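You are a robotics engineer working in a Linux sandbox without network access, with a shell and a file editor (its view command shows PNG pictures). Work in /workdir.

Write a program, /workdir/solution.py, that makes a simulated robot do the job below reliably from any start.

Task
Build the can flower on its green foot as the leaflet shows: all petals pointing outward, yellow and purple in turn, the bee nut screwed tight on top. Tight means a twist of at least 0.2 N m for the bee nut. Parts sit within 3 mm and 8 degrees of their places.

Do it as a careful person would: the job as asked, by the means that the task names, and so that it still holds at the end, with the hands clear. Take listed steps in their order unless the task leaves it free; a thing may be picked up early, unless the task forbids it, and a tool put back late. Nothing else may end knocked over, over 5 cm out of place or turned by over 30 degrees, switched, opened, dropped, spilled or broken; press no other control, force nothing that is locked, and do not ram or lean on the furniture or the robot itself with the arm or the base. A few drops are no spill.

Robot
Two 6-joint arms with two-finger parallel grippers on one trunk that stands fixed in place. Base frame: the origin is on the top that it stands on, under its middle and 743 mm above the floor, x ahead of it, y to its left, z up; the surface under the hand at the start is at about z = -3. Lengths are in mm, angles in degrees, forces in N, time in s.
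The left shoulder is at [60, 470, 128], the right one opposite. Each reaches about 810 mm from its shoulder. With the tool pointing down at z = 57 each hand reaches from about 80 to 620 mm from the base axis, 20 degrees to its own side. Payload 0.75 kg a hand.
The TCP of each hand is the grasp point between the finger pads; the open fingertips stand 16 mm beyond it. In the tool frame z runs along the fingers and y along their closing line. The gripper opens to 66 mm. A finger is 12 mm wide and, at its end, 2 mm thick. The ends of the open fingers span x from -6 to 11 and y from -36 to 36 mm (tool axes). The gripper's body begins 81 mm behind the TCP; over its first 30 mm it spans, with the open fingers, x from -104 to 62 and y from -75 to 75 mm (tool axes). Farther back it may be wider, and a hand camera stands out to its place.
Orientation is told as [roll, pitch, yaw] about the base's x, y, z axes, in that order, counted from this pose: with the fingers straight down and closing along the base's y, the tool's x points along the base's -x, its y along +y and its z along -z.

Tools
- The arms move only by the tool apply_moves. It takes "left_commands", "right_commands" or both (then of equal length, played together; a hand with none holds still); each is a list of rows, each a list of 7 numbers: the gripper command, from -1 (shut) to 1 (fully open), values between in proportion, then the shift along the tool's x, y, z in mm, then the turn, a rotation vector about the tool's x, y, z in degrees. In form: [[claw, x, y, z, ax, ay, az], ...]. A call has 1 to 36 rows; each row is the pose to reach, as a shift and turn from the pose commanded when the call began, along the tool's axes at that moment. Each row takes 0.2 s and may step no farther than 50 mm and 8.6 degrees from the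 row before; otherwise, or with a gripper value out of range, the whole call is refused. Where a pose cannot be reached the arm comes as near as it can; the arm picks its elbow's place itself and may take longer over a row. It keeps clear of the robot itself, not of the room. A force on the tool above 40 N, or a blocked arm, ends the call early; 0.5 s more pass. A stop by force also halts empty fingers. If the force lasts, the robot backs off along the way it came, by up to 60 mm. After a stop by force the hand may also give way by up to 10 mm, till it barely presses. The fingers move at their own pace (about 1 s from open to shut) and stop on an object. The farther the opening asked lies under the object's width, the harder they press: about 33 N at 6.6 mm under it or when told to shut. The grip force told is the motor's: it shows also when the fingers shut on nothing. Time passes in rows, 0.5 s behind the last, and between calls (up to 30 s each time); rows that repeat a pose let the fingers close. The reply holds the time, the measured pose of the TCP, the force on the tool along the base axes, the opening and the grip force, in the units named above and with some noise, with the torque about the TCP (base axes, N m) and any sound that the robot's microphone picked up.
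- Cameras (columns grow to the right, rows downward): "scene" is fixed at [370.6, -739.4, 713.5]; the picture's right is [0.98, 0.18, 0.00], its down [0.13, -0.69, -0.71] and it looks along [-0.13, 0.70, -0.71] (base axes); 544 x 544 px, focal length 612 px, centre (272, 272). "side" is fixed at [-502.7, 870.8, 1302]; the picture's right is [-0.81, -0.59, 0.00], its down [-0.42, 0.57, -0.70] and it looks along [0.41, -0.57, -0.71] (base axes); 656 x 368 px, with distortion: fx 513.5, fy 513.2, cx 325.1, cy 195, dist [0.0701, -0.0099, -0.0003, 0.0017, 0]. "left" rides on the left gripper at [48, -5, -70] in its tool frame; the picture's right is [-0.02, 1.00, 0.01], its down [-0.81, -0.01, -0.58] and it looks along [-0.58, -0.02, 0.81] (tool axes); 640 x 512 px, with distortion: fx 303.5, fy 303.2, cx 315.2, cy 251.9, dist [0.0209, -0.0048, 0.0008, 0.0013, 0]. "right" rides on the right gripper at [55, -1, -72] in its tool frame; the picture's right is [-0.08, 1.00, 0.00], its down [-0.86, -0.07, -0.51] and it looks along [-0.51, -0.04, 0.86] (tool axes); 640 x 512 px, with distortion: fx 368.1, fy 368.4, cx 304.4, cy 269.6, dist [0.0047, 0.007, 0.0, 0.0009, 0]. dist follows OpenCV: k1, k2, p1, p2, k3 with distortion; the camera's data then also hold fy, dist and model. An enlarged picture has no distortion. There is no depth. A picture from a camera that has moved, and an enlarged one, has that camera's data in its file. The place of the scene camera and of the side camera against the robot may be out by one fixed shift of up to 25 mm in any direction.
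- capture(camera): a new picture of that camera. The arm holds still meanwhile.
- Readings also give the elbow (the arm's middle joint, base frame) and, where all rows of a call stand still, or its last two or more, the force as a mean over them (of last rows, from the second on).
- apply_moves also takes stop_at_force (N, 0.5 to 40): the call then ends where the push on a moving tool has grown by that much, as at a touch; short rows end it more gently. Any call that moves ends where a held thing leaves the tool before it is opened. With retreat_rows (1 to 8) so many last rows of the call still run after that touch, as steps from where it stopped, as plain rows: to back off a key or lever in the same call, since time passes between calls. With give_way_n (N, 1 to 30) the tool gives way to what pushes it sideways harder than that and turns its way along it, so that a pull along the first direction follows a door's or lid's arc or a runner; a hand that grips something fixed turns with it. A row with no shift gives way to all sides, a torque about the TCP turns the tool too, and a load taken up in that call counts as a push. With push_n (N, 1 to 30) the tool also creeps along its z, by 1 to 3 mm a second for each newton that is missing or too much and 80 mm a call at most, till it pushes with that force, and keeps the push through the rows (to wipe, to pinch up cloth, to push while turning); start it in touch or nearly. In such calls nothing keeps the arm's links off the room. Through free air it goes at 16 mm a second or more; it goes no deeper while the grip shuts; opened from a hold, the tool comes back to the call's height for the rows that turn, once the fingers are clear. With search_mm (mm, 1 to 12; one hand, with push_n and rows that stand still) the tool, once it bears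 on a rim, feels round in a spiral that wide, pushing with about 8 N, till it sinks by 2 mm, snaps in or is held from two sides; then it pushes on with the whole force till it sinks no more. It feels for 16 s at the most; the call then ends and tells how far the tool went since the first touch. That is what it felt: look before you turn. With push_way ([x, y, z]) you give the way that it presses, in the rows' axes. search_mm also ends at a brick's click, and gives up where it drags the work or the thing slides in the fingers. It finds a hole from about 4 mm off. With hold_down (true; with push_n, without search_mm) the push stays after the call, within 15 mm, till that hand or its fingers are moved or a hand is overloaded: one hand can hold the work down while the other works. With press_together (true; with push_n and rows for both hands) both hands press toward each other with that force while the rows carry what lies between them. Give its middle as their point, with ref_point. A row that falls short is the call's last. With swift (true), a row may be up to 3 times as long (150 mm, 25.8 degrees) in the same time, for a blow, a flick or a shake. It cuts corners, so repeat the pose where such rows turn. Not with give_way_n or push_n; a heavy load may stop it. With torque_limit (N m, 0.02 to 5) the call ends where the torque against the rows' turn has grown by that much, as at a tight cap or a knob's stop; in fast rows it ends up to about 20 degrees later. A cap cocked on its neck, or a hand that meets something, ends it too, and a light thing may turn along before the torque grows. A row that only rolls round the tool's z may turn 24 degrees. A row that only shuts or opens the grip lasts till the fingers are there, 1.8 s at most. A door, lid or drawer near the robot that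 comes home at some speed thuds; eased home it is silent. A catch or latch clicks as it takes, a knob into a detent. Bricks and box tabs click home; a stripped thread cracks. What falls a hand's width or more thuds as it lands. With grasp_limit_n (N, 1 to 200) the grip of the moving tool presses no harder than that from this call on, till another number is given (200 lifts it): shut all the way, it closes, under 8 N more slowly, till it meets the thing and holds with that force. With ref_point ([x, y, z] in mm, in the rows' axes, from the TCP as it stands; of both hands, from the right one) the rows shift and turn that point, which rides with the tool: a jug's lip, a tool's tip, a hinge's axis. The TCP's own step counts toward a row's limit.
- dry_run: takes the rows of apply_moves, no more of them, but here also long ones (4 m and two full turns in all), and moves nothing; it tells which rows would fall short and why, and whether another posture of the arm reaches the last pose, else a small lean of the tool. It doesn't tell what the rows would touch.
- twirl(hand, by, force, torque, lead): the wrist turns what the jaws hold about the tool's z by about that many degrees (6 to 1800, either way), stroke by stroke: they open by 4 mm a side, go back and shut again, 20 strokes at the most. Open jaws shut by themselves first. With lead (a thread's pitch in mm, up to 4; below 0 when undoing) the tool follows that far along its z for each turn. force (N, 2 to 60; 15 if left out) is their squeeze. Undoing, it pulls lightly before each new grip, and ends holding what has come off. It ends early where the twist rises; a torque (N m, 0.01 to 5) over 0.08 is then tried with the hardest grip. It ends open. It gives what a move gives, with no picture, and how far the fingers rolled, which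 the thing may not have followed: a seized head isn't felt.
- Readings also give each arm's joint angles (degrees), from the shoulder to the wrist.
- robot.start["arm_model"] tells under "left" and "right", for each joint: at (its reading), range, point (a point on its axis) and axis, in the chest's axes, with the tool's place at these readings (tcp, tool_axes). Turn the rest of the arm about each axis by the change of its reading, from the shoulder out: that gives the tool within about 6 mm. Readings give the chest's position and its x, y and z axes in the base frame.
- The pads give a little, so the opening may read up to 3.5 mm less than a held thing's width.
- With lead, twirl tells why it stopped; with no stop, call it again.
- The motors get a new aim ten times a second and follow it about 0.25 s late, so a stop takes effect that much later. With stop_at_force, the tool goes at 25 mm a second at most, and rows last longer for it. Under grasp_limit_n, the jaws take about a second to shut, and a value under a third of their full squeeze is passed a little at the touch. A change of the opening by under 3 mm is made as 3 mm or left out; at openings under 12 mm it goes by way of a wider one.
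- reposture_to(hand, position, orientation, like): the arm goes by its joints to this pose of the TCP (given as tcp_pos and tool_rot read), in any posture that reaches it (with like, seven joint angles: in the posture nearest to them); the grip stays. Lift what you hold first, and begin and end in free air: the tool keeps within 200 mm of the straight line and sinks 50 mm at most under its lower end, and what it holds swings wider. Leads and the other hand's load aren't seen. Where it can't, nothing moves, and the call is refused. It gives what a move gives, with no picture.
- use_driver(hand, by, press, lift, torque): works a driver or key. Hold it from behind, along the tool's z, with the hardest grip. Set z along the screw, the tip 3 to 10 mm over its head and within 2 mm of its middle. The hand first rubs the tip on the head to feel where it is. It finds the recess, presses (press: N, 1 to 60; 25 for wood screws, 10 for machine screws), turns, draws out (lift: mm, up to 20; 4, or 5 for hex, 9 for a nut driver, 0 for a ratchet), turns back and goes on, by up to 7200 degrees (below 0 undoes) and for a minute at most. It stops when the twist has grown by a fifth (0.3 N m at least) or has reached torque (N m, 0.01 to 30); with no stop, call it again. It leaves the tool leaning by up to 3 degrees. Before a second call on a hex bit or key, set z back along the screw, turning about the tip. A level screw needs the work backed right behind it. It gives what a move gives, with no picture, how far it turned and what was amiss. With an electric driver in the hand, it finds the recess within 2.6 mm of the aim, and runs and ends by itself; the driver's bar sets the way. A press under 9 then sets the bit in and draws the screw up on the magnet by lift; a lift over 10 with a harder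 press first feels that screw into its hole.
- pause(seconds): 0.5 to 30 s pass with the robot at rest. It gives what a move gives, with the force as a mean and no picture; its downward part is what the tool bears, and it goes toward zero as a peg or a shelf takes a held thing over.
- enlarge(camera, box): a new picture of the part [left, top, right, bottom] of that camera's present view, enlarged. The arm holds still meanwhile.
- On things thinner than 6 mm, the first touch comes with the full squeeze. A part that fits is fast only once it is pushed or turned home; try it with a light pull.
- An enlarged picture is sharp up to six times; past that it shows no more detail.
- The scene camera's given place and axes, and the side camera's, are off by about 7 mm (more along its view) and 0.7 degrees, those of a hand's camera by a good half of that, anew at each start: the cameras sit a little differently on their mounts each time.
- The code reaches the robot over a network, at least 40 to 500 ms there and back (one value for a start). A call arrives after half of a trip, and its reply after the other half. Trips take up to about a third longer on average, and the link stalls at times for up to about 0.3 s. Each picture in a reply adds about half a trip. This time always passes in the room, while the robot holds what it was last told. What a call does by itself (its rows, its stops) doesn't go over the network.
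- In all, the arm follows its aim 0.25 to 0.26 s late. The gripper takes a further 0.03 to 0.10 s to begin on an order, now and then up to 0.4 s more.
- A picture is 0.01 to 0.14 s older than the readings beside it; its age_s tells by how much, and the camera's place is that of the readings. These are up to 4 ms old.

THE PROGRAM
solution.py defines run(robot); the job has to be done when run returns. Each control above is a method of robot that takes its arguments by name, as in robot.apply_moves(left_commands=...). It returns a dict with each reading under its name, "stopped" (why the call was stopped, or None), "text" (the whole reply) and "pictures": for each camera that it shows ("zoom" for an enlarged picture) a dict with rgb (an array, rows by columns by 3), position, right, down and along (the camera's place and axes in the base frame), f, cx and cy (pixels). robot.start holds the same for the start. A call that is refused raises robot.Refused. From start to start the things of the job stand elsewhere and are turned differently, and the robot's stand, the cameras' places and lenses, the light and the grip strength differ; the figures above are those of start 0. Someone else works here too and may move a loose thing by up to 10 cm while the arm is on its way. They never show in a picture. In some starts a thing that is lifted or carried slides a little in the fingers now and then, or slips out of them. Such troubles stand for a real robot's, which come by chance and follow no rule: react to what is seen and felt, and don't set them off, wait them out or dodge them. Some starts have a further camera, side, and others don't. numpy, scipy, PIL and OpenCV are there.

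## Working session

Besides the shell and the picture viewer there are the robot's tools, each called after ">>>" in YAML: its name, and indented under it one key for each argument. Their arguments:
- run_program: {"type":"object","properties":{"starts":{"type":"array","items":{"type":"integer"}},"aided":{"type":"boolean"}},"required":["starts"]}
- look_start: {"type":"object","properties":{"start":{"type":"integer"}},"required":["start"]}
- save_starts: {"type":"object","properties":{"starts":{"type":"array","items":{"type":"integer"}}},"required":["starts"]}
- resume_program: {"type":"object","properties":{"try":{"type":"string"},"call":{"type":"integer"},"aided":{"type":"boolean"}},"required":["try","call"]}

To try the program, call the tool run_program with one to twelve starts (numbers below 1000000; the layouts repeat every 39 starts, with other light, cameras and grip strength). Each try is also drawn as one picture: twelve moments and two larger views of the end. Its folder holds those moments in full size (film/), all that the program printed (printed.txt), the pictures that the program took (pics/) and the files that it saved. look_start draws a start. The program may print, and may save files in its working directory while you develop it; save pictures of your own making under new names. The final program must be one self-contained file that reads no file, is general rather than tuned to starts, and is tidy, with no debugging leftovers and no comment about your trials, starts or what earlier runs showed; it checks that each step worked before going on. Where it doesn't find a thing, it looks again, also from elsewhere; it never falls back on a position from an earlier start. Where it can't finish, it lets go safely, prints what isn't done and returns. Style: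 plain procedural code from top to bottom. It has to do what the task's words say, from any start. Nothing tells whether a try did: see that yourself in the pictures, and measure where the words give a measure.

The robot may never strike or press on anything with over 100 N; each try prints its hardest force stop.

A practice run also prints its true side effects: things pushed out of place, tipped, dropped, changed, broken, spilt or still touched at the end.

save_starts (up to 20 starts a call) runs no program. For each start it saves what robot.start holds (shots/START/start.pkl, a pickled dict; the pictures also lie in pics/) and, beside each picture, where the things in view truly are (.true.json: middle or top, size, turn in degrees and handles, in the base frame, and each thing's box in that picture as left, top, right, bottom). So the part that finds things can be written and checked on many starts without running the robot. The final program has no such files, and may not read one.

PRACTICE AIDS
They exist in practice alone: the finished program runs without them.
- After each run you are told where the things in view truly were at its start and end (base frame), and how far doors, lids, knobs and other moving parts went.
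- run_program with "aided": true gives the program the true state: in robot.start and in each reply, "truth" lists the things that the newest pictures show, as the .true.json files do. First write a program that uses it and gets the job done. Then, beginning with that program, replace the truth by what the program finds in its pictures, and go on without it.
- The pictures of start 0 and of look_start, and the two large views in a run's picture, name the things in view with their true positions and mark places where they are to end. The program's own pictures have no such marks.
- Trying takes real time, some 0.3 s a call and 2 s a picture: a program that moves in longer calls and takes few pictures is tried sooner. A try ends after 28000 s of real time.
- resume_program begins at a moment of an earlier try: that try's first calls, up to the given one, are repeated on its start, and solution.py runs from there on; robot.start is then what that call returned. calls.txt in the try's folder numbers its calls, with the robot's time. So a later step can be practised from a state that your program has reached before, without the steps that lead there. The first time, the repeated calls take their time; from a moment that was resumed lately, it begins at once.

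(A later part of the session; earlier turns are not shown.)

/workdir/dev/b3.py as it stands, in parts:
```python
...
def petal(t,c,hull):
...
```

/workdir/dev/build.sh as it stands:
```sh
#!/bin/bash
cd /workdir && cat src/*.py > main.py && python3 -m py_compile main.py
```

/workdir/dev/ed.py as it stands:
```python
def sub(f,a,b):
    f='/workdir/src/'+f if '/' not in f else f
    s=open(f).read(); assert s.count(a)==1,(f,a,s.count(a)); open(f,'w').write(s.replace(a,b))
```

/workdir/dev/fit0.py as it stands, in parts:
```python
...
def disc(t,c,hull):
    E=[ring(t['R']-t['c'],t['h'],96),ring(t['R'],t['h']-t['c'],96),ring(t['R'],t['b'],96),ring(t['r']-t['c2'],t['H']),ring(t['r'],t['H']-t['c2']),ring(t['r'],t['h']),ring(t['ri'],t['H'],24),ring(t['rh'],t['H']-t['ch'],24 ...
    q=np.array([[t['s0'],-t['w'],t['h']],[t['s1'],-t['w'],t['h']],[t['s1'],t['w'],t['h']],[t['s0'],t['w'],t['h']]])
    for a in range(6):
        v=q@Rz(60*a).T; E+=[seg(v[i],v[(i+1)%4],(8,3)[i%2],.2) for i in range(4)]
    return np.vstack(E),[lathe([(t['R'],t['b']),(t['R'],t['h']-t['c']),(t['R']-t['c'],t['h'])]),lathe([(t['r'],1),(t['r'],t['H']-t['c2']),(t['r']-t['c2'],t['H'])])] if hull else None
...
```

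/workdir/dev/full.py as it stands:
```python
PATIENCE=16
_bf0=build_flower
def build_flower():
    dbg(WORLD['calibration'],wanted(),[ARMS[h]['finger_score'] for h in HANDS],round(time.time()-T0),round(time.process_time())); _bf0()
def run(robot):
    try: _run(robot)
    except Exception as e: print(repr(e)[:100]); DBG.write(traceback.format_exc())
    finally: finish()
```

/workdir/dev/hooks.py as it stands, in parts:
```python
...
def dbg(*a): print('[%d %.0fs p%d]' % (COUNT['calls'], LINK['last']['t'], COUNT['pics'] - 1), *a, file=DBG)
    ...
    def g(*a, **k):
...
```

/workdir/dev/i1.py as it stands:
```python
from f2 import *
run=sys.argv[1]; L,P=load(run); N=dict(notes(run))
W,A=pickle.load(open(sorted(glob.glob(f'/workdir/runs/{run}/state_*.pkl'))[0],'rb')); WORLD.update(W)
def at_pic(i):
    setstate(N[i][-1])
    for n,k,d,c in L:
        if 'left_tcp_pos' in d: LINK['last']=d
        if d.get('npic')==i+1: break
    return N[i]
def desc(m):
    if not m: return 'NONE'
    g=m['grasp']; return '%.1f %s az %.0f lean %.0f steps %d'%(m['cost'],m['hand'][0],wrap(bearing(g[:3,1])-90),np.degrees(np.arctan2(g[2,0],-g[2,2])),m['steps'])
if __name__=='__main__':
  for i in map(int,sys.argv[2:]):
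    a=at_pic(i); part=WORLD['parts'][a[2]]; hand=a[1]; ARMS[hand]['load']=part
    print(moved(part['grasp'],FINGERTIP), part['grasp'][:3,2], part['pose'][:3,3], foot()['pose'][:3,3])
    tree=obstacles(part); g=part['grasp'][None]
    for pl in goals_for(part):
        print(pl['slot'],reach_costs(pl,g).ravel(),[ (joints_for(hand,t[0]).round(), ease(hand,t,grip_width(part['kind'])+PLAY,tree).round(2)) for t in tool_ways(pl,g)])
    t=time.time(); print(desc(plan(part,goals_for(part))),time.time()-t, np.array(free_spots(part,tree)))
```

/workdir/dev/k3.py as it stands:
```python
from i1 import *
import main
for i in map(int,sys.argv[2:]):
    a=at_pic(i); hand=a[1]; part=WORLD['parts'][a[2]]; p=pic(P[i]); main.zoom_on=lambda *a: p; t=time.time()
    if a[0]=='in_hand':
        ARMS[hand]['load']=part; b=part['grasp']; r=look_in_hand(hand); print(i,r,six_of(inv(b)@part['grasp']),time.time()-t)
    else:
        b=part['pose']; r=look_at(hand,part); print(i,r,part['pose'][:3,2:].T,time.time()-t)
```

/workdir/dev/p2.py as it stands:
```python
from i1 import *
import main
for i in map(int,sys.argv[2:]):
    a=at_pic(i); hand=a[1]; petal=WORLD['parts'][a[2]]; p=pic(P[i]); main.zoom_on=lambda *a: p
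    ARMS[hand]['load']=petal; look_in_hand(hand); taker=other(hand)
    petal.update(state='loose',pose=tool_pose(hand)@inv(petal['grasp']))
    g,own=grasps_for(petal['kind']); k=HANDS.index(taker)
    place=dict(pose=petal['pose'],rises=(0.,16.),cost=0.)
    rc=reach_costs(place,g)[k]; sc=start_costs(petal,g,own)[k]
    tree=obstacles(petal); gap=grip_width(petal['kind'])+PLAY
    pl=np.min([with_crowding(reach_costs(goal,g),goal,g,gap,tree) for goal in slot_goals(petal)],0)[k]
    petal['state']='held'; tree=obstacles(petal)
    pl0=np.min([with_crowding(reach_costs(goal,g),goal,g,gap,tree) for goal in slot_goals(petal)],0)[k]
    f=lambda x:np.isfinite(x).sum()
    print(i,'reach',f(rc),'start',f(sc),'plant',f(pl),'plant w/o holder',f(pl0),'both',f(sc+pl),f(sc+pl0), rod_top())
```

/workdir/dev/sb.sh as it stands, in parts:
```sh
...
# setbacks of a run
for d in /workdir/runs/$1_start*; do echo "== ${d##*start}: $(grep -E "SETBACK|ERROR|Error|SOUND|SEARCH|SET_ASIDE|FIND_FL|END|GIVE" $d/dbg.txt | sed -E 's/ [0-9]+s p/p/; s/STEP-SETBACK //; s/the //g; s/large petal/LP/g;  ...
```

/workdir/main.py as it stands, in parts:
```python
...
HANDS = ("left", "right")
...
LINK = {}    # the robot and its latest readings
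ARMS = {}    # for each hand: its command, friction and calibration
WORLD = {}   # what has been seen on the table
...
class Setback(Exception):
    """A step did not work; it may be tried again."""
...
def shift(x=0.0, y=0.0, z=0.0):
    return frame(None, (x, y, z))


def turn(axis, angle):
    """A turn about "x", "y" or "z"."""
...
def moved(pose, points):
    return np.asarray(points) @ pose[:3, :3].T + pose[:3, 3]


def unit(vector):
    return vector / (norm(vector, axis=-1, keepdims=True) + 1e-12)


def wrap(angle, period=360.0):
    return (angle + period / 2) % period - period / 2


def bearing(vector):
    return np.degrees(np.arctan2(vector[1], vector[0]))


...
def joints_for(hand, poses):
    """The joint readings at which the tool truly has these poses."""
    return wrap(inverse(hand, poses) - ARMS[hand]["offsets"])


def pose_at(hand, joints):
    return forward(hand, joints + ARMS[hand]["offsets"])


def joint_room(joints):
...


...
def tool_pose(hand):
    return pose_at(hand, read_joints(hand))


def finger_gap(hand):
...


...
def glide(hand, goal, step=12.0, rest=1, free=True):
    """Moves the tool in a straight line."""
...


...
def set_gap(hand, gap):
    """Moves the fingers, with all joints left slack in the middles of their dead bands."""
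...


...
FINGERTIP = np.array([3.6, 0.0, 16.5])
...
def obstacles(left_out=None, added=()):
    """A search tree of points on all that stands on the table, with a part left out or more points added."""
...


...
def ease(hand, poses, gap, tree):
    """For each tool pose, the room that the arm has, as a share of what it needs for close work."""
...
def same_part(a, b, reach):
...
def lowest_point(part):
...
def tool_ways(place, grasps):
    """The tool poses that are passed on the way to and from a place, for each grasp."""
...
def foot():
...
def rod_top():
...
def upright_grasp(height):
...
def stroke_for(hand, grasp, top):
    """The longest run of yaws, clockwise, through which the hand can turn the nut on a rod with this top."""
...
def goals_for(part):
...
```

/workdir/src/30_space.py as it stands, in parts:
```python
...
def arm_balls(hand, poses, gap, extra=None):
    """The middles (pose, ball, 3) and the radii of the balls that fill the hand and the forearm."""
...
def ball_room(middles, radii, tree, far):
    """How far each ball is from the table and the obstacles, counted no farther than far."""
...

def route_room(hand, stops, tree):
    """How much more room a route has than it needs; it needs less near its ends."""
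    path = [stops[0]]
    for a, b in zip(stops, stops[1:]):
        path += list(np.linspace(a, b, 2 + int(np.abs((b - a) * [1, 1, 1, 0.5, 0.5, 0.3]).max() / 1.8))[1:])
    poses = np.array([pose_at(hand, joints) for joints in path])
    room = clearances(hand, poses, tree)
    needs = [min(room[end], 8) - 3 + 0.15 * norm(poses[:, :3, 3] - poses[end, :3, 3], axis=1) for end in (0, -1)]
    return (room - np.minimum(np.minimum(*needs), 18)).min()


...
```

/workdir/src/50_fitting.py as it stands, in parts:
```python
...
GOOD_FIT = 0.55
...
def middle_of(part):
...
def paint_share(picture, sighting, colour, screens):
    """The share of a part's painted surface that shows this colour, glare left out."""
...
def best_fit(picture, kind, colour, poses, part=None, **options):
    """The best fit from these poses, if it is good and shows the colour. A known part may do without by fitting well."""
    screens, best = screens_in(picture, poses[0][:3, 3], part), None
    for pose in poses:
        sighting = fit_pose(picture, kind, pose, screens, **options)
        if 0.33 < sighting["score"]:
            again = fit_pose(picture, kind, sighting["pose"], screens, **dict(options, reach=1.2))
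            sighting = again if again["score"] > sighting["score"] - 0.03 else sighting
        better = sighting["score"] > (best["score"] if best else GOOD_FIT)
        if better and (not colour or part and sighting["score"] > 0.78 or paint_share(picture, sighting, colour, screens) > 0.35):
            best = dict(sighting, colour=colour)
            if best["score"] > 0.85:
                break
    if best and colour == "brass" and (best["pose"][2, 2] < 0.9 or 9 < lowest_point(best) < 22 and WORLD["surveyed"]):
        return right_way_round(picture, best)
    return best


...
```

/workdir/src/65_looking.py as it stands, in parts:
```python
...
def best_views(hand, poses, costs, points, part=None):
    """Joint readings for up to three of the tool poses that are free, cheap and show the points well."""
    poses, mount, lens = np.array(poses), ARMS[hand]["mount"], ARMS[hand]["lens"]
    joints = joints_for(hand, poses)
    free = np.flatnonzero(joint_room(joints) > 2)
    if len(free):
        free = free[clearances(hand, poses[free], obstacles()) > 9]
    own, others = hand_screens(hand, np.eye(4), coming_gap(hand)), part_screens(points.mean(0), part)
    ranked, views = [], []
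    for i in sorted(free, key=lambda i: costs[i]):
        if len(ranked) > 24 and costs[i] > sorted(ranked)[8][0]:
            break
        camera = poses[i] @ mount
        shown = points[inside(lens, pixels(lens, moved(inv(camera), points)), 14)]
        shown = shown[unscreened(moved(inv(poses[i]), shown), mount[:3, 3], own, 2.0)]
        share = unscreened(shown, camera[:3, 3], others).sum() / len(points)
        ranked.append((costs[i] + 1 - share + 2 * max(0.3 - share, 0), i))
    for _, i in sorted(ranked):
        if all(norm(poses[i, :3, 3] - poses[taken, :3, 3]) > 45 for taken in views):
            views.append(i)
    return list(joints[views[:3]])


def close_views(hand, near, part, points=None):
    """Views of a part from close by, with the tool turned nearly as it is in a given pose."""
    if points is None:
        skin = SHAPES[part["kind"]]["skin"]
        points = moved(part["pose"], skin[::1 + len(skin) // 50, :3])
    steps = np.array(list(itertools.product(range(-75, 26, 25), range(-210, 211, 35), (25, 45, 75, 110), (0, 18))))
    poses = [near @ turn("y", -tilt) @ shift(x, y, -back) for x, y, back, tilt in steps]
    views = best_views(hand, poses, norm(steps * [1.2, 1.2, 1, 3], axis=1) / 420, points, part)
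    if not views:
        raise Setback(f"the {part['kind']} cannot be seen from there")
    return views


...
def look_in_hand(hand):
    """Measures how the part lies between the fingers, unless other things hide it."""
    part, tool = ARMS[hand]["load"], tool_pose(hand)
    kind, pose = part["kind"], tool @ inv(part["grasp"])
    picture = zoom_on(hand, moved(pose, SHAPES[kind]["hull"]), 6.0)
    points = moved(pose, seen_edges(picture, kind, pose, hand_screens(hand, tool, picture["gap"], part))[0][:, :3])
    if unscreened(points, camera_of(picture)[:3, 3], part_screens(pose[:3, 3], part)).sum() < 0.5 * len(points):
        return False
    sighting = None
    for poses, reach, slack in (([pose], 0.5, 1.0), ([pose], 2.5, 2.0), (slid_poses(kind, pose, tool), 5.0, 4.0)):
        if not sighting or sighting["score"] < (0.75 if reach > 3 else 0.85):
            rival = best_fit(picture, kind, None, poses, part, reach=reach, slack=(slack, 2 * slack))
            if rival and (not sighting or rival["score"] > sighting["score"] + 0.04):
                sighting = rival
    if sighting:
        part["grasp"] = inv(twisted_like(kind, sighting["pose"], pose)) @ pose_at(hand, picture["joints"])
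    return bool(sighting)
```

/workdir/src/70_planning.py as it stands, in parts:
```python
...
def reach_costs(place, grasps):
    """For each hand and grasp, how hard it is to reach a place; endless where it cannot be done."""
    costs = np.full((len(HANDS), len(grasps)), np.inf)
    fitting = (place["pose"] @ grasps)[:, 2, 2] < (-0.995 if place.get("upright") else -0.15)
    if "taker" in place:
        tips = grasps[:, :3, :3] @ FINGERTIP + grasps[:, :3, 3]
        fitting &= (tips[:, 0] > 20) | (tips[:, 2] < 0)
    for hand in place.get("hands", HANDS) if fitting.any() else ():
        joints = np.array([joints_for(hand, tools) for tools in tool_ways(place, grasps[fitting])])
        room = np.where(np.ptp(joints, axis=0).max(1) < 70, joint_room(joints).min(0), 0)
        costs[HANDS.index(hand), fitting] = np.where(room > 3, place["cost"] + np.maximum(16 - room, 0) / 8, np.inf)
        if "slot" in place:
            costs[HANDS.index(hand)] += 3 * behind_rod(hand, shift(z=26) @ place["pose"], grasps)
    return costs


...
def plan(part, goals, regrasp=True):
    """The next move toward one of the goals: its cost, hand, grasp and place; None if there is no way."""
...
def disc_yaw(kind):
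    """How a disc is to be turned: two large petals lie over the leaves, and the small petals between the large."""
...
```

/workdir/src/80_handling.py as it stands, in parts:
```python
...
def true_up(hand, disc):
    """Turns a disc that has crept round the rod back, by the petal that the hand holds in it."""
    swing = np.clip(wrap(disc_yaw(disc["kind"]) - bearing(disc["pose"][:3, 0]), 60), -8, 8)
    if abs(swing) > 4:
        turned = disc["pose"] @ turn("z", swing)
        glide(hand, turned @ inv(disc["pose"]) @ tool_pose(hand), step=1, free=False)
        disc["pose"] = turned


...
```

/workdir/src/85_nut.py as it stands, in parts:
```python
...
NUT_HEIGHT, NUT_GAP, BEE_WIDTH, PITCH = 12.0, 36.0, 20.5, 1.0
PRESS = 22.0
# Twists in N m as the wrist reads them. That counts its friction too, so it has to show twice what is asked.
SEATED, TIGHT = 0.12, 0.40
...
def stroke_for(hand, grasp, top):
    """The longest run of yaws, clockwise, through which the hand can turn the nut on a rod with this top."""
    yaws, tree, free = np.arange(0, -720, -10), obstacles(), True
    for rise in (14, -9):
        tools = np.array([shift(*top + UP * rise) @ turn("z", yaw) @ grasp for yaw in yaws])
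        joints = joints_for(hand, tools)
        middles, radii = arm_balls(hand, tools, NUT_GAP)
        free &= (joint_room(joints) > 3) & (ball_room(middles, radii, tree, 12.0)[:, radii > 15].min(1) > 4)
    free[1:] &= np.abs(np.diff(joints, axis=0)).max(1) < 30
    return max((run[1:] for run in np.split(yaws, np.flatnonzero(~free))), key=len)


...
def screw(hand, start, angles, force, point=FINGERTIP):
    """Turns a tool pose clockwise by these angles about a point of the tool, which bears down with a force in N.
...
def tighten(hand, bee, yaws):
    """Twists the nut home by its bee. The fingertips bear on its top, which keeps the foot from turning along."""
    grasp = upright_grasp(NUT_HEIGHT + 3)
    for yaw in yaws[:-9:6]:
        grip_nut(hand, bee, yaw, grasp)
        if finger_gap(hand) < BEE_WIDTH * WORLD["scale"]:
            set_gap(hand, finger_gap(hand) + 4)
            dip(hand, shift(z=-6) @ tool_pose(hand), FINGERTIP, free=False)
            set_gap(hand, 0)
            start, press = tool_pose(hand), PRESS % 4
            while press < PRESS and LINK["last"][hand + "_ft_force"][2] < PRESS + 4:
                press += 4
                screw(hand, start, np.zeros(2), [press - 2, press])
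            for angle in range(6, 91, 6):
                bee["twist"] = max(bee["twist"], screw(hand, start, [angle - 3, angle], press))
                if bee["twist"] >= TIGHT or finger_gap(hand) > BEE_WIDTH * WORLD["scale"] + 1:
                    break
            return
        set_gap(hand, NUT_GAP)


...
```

```bash
cd /workdir/dev && export OMP_NUM_THREADS=1 && cat >> p2.py <<'EOF'
    petal['state']='loose'; tree=obstacles(petal); ok=np.flatnonzero(np.isfinite(rc+pl)); 
    e=np.array([ease(taker,t,gap,tree) for t in tool_ways(place,g[ok])]); j=e.min(0).argmax()
    print('  ',len(ok),e[:,j],own[ok[j]],'lowest',lowest_point(petal),'holder tip',moved(petal['grasp'],FINGERTIP),'z',petal['grasp'][:3,2],petal['setbacks'])
EOF
python3 p2.py 048_start22 204 205 206 207
```

```text
204 reach 204 start 0 plant 175 plant w/o holder 177 both 0 0 [344.4   82.09 147.24]
   95 [ 0.22 -0.7   2.  ] 0.2087812843767655 lowest 71.82186929284427 holder tip [41.41 -3.37 10.84] z [0.59 0.79 0.14] 1
205 reach 200 start 0 plant 175 plant w/o holder 177 both 0 0 [344.4   82.09 147.24]
   78 [ 0.23 -0.49  2.  ] 0.22224317870010754 lowest 66.29786224255945 holder tip [41.42 -3.13 10.83] z [0.59 0.8  0.13] 2
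206 reach 185 start 0 plant 166 plant w/o holder 177 both 0 0 [344.4   82.09 147.24]
   75 [-0.1  -0.6   1.88] 0.5060849510939235 lowest 64.98566933823702 holder tip [41.6  -2.81 10.83] z [0.58 0.8  0.13] 3
207 reach 189 start 58 plant 177 plant w/o holder 177 both 12 12 [344.4   82.09 147.24]
   96 [0.99 1.74 2.  ] 5.057250139221044 lowest 73.07733164044983 holder tip [39.99 -3.21 11.86] z [0.54 0.81 0.21] 4
```

```bash
cd /workdir && grep -E "TRUE_UP|look_at small disc|MOVE dome|MOVE bee|SETBACK" runs/048_start30/dbg.txt | awk '{n=substr($1,2)+0; if(n>640)print}' | sed -E 's/ [0-9]+s p/ p/; s/-?0\. /0 /g; s/ +/ /g' | cut -c1-110; echo;  grep -E "TRUE_UP|look_at large disc|look_at leaves|MOVE spacer|SETBACK" runs/048_start31/dbg.txt | awk '{n=substr($1,2)+0; if(n<560)print}' | sed -E 's/ [0-9]+s p/ p/; s/-?0\. /0 /g; s/ +/ /g' | cut -c1-110
```

```text
[741 p379] look_at small disc True ['0.92/1.00'] [-1.6 -2.4 -0.9] [ 0 0 0.2]
[769 p384] look_at small disc True ['0.95/0.93'] [ 0 -0.3 -0.2] [ 0 -0.3 0 ]
[782 p387] look_at small disc True ['0.89/0.92'] [0.3 3.3 0.8] [-0.1 0.5 -0.2]
[789 p389] STEP-SETBACK the small petal did not go in
[791 p390] look_at small disc True ['0.92/0.94'] [-0.1 0.2 0.1] [ 0.1 0.1 -3.6]
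[798 p392] STEP-SETBACK the small petal did not go in
[800 p393] look_at small disc True ['0.94/0.92'] [-0.2 -0.5 0 ] [0 0.1 1.4]
[808 p395] STEP-SETBACK the small petal did not go in
[810 p396] look_at small disc True ['0.93/0.90'] [ 0.2 -0.7 0.5] [ 0 -0.1 -2.5]
[820 p398] STEP-SETBACK the small petal did not go in
[841 p402] look_at small disc True ['0.94/0.94'] [-0.1 -0.3 -0.2] [ 0 0.1 -0.9]
[843 p403] STEP-SETBACK the small petal has slid in the fingers
[845 p404] look_at small disc True ['0.92/0.91'] [-0.2 0.3 -0.1] [ 0.1 -0.1 0.1]
[857 p407] TRUE_UP 5.1
[872 p411] look_at small disc True ['0.91/0.84'] [ 0.3 -0.4 -0.3] [0 0 -1.]
[896 p418] look_at small disc True ['0.93/0.81'] [ 0.3 -0.2 0.1] [ 0 -0.1 1. ]
[919 p425] look_at small disc True ['0.90/0.73'] [-0.1 0 0.3] [-0.1 0.1 -0.6]
[946 p432] look_at small disc True ['0.84/0.63'] [-0.2 -0.2 0.1] [ 0.2 0 -2. ]
[977 p439] look_at small disc True ['0.84/0.54'] [ 0.2 0.1 0 ] [0 0.1 -1.4]
[984 p441] STEP-SETBACK the small petal did not go in
[986 p442] look_at small disc True ['0.72/0.59', '0.73/0.61'] [-0.2 -0.8 1.2] [0 0.3 28.7]
[986 p442] STEP-SETBACK the flower has been moved
[988 p443] look_at small disc True ['0.86/0.58'] [ 0.5 -0.2 0 ] [0 0 0.]
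[997 p446] TRUE_UP -8.0
[1004 p448] look_at small disc True ['0.86/0.57'] [ 0.4 -2.4 -0.2] [-0.2 -0.7 -0.2]
[1014 p453] MOVE dome orange loose [130 0 -1.] tilt 1 0.0 l az 60 lean -0 steps 1 
[1024 p455] MOVE dome orange held [130 2. -2.] tilt 0 0.1 l az 60 lean -0 steps 1 
[1026 p456] look_at small disc True ['0.85/0.56'] [0.2 2.4 0.2] [ 0.1 0.5 -0.4]
[1039 p458] STEP-SETBACK the dome did not go in
[1039 p458] MOVE dome orange held [130 2. -2.] tilt 0 0.0 l az 60 lean -0 steps 1 
[1041 p459] look_at small disc True ['0.93/0.55'] [-0.1 0.4 -0.2] [ 0.1 0.1 -2.8]
[1055 p462] MOVE bee brass loose [ 186. -120 -2.] tilt 0 0.0 r az 30 lean -0 steps 1 
[1065 p464] MOVE bee brass held [ 184. -121. 0.] tilt 0 0.0 r az 30 lean 1 steps 1 
[1067 p465] look_at small disc True ['0.80/0.20'] [-0.4 -3.1 -0.5] [ 0.1 -0.8 2.9]
[1153 p474] STEP-SETBACK stopped in row 2 (right hand): the force on the tool passed its limit at 40 N (the re
[1181 p478] look_at small disc True ['0.78/0.21'] [0.3 0.6 1.1] [-0.5 0.3 -9. ]

[211 p175] STEP-SETBACK the bead did not go in
[247 p182] MOVE spacer white loose [323. -42. -4.] tilt 0 0.0 r az 30 lean -0 steps 1 
[269 p186] look_at leaves True ['0.77/1.00'] [-1. -1.1 -1.3] [ 0 -0.1 0.1]
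[293 p191] look_at leaves True ['0.81/0.79'] [-0.5 0.1 -1.1] [ 0 0 -0.4]
[323 p198] look_at large disc True ['0.92/0.99'] [ 0.7 -0.3 -0.6] [ 0 -0.1 0 ]
[350 p203] look_at large disc True ['0.96/0.94'] [-0.3 0.3 -1. ] [0 -0.5 -0.5]
[365 p206] look_at large disc True ['0.96/0.92'] [-0.2 -0.4 0.3] [ 0.1 0 0 ]
[396 p212] STEP-SETBACK stopped in row 11 (right hand): the held thing left the tool; the commanded pose is no
[398 p212] STEP-SETBACK the large petal has slipped out of the fingers
[433 p225] look_at large disc True ['0.62/0.85', '0.62/0.84'] [-1.9 -3.8 0.5] [ -0.8 -0.2 -29.8]
[433 p225] STEP-SETBACK the flower has been moved
[435 p226] look_at large disc True ['0.93/0.84'] [-0.1 -1.2 0.2] [ 0.1 -0.1 -0.1]
[437 p227] STEP-SETBACK the large petal has slid in the fingers
[439 p228] look_at large disc True ['0.89/0.61'] [0.2 0.2 0 ] [-0.1 0.1 0.1]
[452 p231] TRUE_UP -8.0
[468 p235] look_at large disc True ['0.85/0.80'] [ 1.4 4.1 -0.7] [ 0.4 0.4 -2.1]
[478 p238] TRUE_UP -8.0
[496 p242] look_at large disc True ['0.89/0.72'] [-0.4 -0.1 -0.5] [ 0.2 -0.2 -1. ]
[506 p245] TRUE_UP -8.0
[527 p249] look_at large disc True ['0.86/0.63'] [-1.6 -4.8 1.4] [-0.4 -0.3 4.5]
[541 p252] TRUE_UP -7.2
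[557 p256] look_at large disc True [None, '0.71/0.59'] [ 0.7 4.3 -1. ] [0.5 0.4 1. ]
```

```bash
cd /workdir/dev && export OMP_NUM_THREADS=1 && cat > /tmp/e.py <<'EOF'
from ed import sub
sub('50_fitting.py','''    """The best fit from these poses, if it is good and shows the colour. A known part may do without by fitting well."""''',
'''    """The best fit from these poses, if it is good and shows the colour. A known part in its place need only fit well."""''')
sub('50_fitting.py','''        better = sighting["score"] > (best["score"] if best else GOOD_FIT)
        if better and (not colour or part and sighting["score"] > 0.78 or paint_share(picture, sighting, colour, screens) > 0.35):
            best = dict(sighting, colour=colour)
            if best["score"] > 0.85:
''','''        sighting["colour"], better = colour, sighting["score"] > (best["score"] if best else GOOD_FIT)
        trusted = not colour or part and sighting["score"] > 0.78 and same_part(part, sighting, 12)
        if better and (trusted or paint_share(picture, sighting, colour, screens) > 0.35):
            best = sighting
            if best["score"] > 0.85:
''')
sub('65_looking.py','''            if rival and (not sighting or rival["score"] > sighting["score"] + 0.04):
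''','''            if rival and (not sighting or rival["score"] - sighting["score"] > (0.04 if same_part(rival, sighting, 12) else 0.15)):
''')
sub('65_looking.py','''    """Joint readings for up to three of the tool poses that are free, cheap and show the points well."""''',
'''    """Joint readings for up to three of the tool poses that are free, cheap, and show the points well from above."""''')
sub('65_looking.py','''        ranked.append((costs[i] + 1 - share + 2 * max(0.3 - share, 0), i))
''','''        slope = unit(camera[:3, 3] - points.mean(0))[2]
        ranked.append((costs[i] + 1 - share + 2 * max(0.3 - share, 0) + np.clip(0.8 - 2 * slope, 0, 0.6), i))
''')
sub('65_looking.py','(25, 45, 75, 110), (0, 18))))','(25, 45, 75, 110), (0, 18, -30))))')
sub('70_planning.py','''        fitting &= (tips[:, 0] > 20) | (tips[:, 2] < 0)''','''        fitting &= (tips[:, 0] > 20) & (grasps[:, 0, 2] < 0.2) | (tips[:, 2] < 0)''')
sub('30_space.py','''def route_room(''','''def roomy(hand, poses, gap, tree):
    """Which tool poses are in reach and leave room for all of the arm but its fingers."""
    middles, radii = arm_balls(hand, np.asarray(poses), gap)
    return (joint_room(joints_for(hand, poses)) > 3) & (ball_room(middles, radii, tree, 12.0)[:, radii > 15].min(1) > 4)


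def route_room(''')
sub('85_nut.py','''        joints = joints_for(hand, tools)
        middles, radii = arm_balls(hand, tools, NUT_GAP)
        free &= (joint_room(joints) > 3) & (ball_room(middles, radii, tree, 12.0)[:, radii > 15].min(1) > 4)
    free[1:] &= np.abs(np.diff(joints, axis=0)).max(1) < 30
''','''        free &= roomy(hand, tools, NUT_GAP, tree)
    free[1:] &= np.abs(np.diff(joints_for(hand, tools), axis=0)).max(1) < 30
''')
sub('80_handling.py','''    swing = np.clip(wrap(disc_yaw(disc["kind"]) - bearing(disc["pose"][:3, 0]), 60), -8, 8)
    if abs(swing) > 4:
        turned = disc["pose"] @ turn("z", swing)
        glide(hand, turned @ inv(disc["pose"]) @ tool_pose(hand), step=1, free=False)
        disc["pose"] = turned
''','''    swing, hold = wrap(disc_yaw(disc["kind"]) - bearing(disc["pose"][:3, 0]), 60), inv(disc["pose"]) @ tool_pose(hand)
    count = round(abs(swing) / 8)
    for _ in range(count):
        turned = disc["pose"] @ turn("z", swing / count)
        if roomy(hand, [turned @ hold, turned @ hold @ shift(z=-25)], finger_gap(hand), obstacles()).all():
            glide(hand, turned @ hold, step=1, free=False)
            disc["pose"] = turned
''')
sub('85_nut.py','''            start, press = tool_pose(hand), PRESS % 4
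            while press < PRESS and LINK["last"][hand + "_ft_force"][2] < PRESS + 4:
                press += 4
                screw(hand, start, np.zeros(2), [press - 2, press])
            for angle in range(6, 91, 6):
''','''            start, press = tool_pose(hand), FIRST_PRESS
            screw(hand, start, np.zeros(5), np.linspace(1, press, 5))
            for angle in range(6, 91, 6):
                press += 2 * (max(press, LINK["last"][hand + "_ft_force"][2]) < FULL_PRESS)
''')
sub('85_nut.py','PRESS = 22.0\n','FIRST_PRESS, FULL_PRESS = 12.0, 24.0\n')
EOF
python3 - < /tmp/e.py && ./build.sh; python3 undef.py; python3 - <<'EOF'
import sys; sys.argv=['x','048_start31']
exec(open('/workdir/dev/i1.py').read().split("if __name__")[0])
a=at_pic(428); hand=a[1]; part=WORLD['parts'][a[2]]
m=plan(part,goals_for(part)); print(desc(m)); ARMS[hand]['gap']=44
t=time.time()
for j in close_views(m['hand'],part['pose']@m['grasp'],part):
    c=pose_at(m['hand'],j)@ARMS[m['hand']]['mount']; print(c[:3,3]-middle_of(part), moved(inv(part['pose']),c[:3,3]))
print(time.time()-t)
EOF
```

```text
unused {'SURVEY', 'change'}
long lines 1
NONETraceback (most recent call last):
  File "<stdin>", line 6, in <module>
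TypeError: 'NoneType' object is not subscriptable
```

```bash
cd /workdir && cat dev/use.sh && awk 'length>130{print FILENAME": "FNR": "length}' src/*.py; sed -i 's/^PATIENCE=16/PATIENCE=40/' dev/full.py && cp dev/full.py dev/drop.py && cat >> dev/drop.py <<'EOF'
PATIENCE=30
_follow0=follow; DICE=[]; DROPS=[]
def follow(hand,path,rest=1,free=True,**o):
    if not DICE: DICE.append(np.random.default_rng(int(abs(LINK['robot'].start['left_tcp_pos'][0]*10+LINK['robot'].start['right_tcp_pos'][1]*1000))))
    part=ARMS[hand]['load']
    if part and part['state']=='held' and free and o.get('swift') and len(path)>2 and len(DROPS)<7 and DICE[0].random()<len(path)*(0.04 if part['kind'] in ('bee','dome','spacer','small disc') else 0.015)*(0.3 if any(p is part for p in DROPS) else 1):
        k=DICE[0].integers(2,len(path)+1); DROPS.append(part)
        _follow0(hand,path[:k],0,False,last_gap=finger_gap(hand)+12,**o); dbg('INJECTED-SETBACK',part['kind'],(tool_pose(hand)[:3,3]-foot()['pose'][:3,3]).round())
        set_gap(hand,0); raise Setback('dropped')
    return _follow0(hand,path,rest,free,**o)
EOF
```

```text
#!/bin/bash
cd /workdir && dev/build.sh && cat main.py dev/hooks.py dev/$1.py > solution.py && python3 -m py_compile solution.py
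src/65_looking.py: 252: 131
```

```bash
cd /workdir/dev && export OMP_NUM_THREADS=1 && cat > /tmp/e.py <<'EOF'
from ed import sub
sub('65_looking.py','''            if rival and (not sighting or rival["score"] - sighting["score"] > (0.04 if same_part(rival, sighting, 12) else 0.15)):
''','''            if rival and (not sighting or rival["score"] - sighting["score"] > 0.15 - 0.11 * same_part(rival, sighting, 12)):
''')
EOF
python3 - < /tmp/e.py && ./use.sh drop && python3 k3.py 048_start15 224 225 && python3 k3.py 048_start31 428 388 && python3 - <<'EOF'
import sys; sys.argv=['x','048_start31']
exec(open('/workdir/dev/i1.py').read().split("if __name__")[0])
a=at_pic(428); hand=a[1]; part=WORLD['parts'][a[2]]; part['setbacks']=9
print(part['pose'],foot()['pose'][:3,3])
m=plan(part,goals_for(part)); print(desc(m)); ARMS[hand]['gap']=44
t=time.time()
for j in close_views(m['hand'],part['pose']@m['grasp'],part):
    c=pose_at(m['hand'],j)@ARMS[m['hand']]['mount']; print(c[:3,3]-middle_of(part), moved(inv(part['pose']),c[:3,3]))
print(time.time()-t)
print([len(stroke_for(h,upright_grasp(4.5),rod_top())) for h in HANDS], roomy('left',[tool_pose('left'),tool_pose('left')],30,obstacles()))
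EOF
```

```text
224 True [ 0.04  0.37  0.03  0.65  0.08 -0.37] 0.05228710174560547
225 True [ 0.23  0.13 -0.71  0.38 -0.2   0.04] 0.7279424667358398
428 True [[  0.38  -0.92   0.01]
 [405.25 -65.47   6.9 ]] 0.37654638290405273
388 True [[ -0.    -0.     1.  ]
 [269.12 -23.42  -4.54]] 0.030646085739135742
[[ -0.84   0.08   0.54 396.86]
 [ -0.54   0.04  -0.84 -70.89]
 [ -0.09  -1.     0.01   2.96]
 [  0.     0.     0.     1.  ]] [346.78  32.39  -5.92]
15.4 r az -90 lean 35 steps 2
[ 56.76 -95.4   50.81] [ -1.2  -50.07 123.99]
[ 97.96 -98.12  71.31] [-36.2  -67.28 148.57]
[  39.18 -135.6    64.96] [ 33.8  -67.28 148.57]
0.08054399490356445
[33, 0] [ True  True]
```

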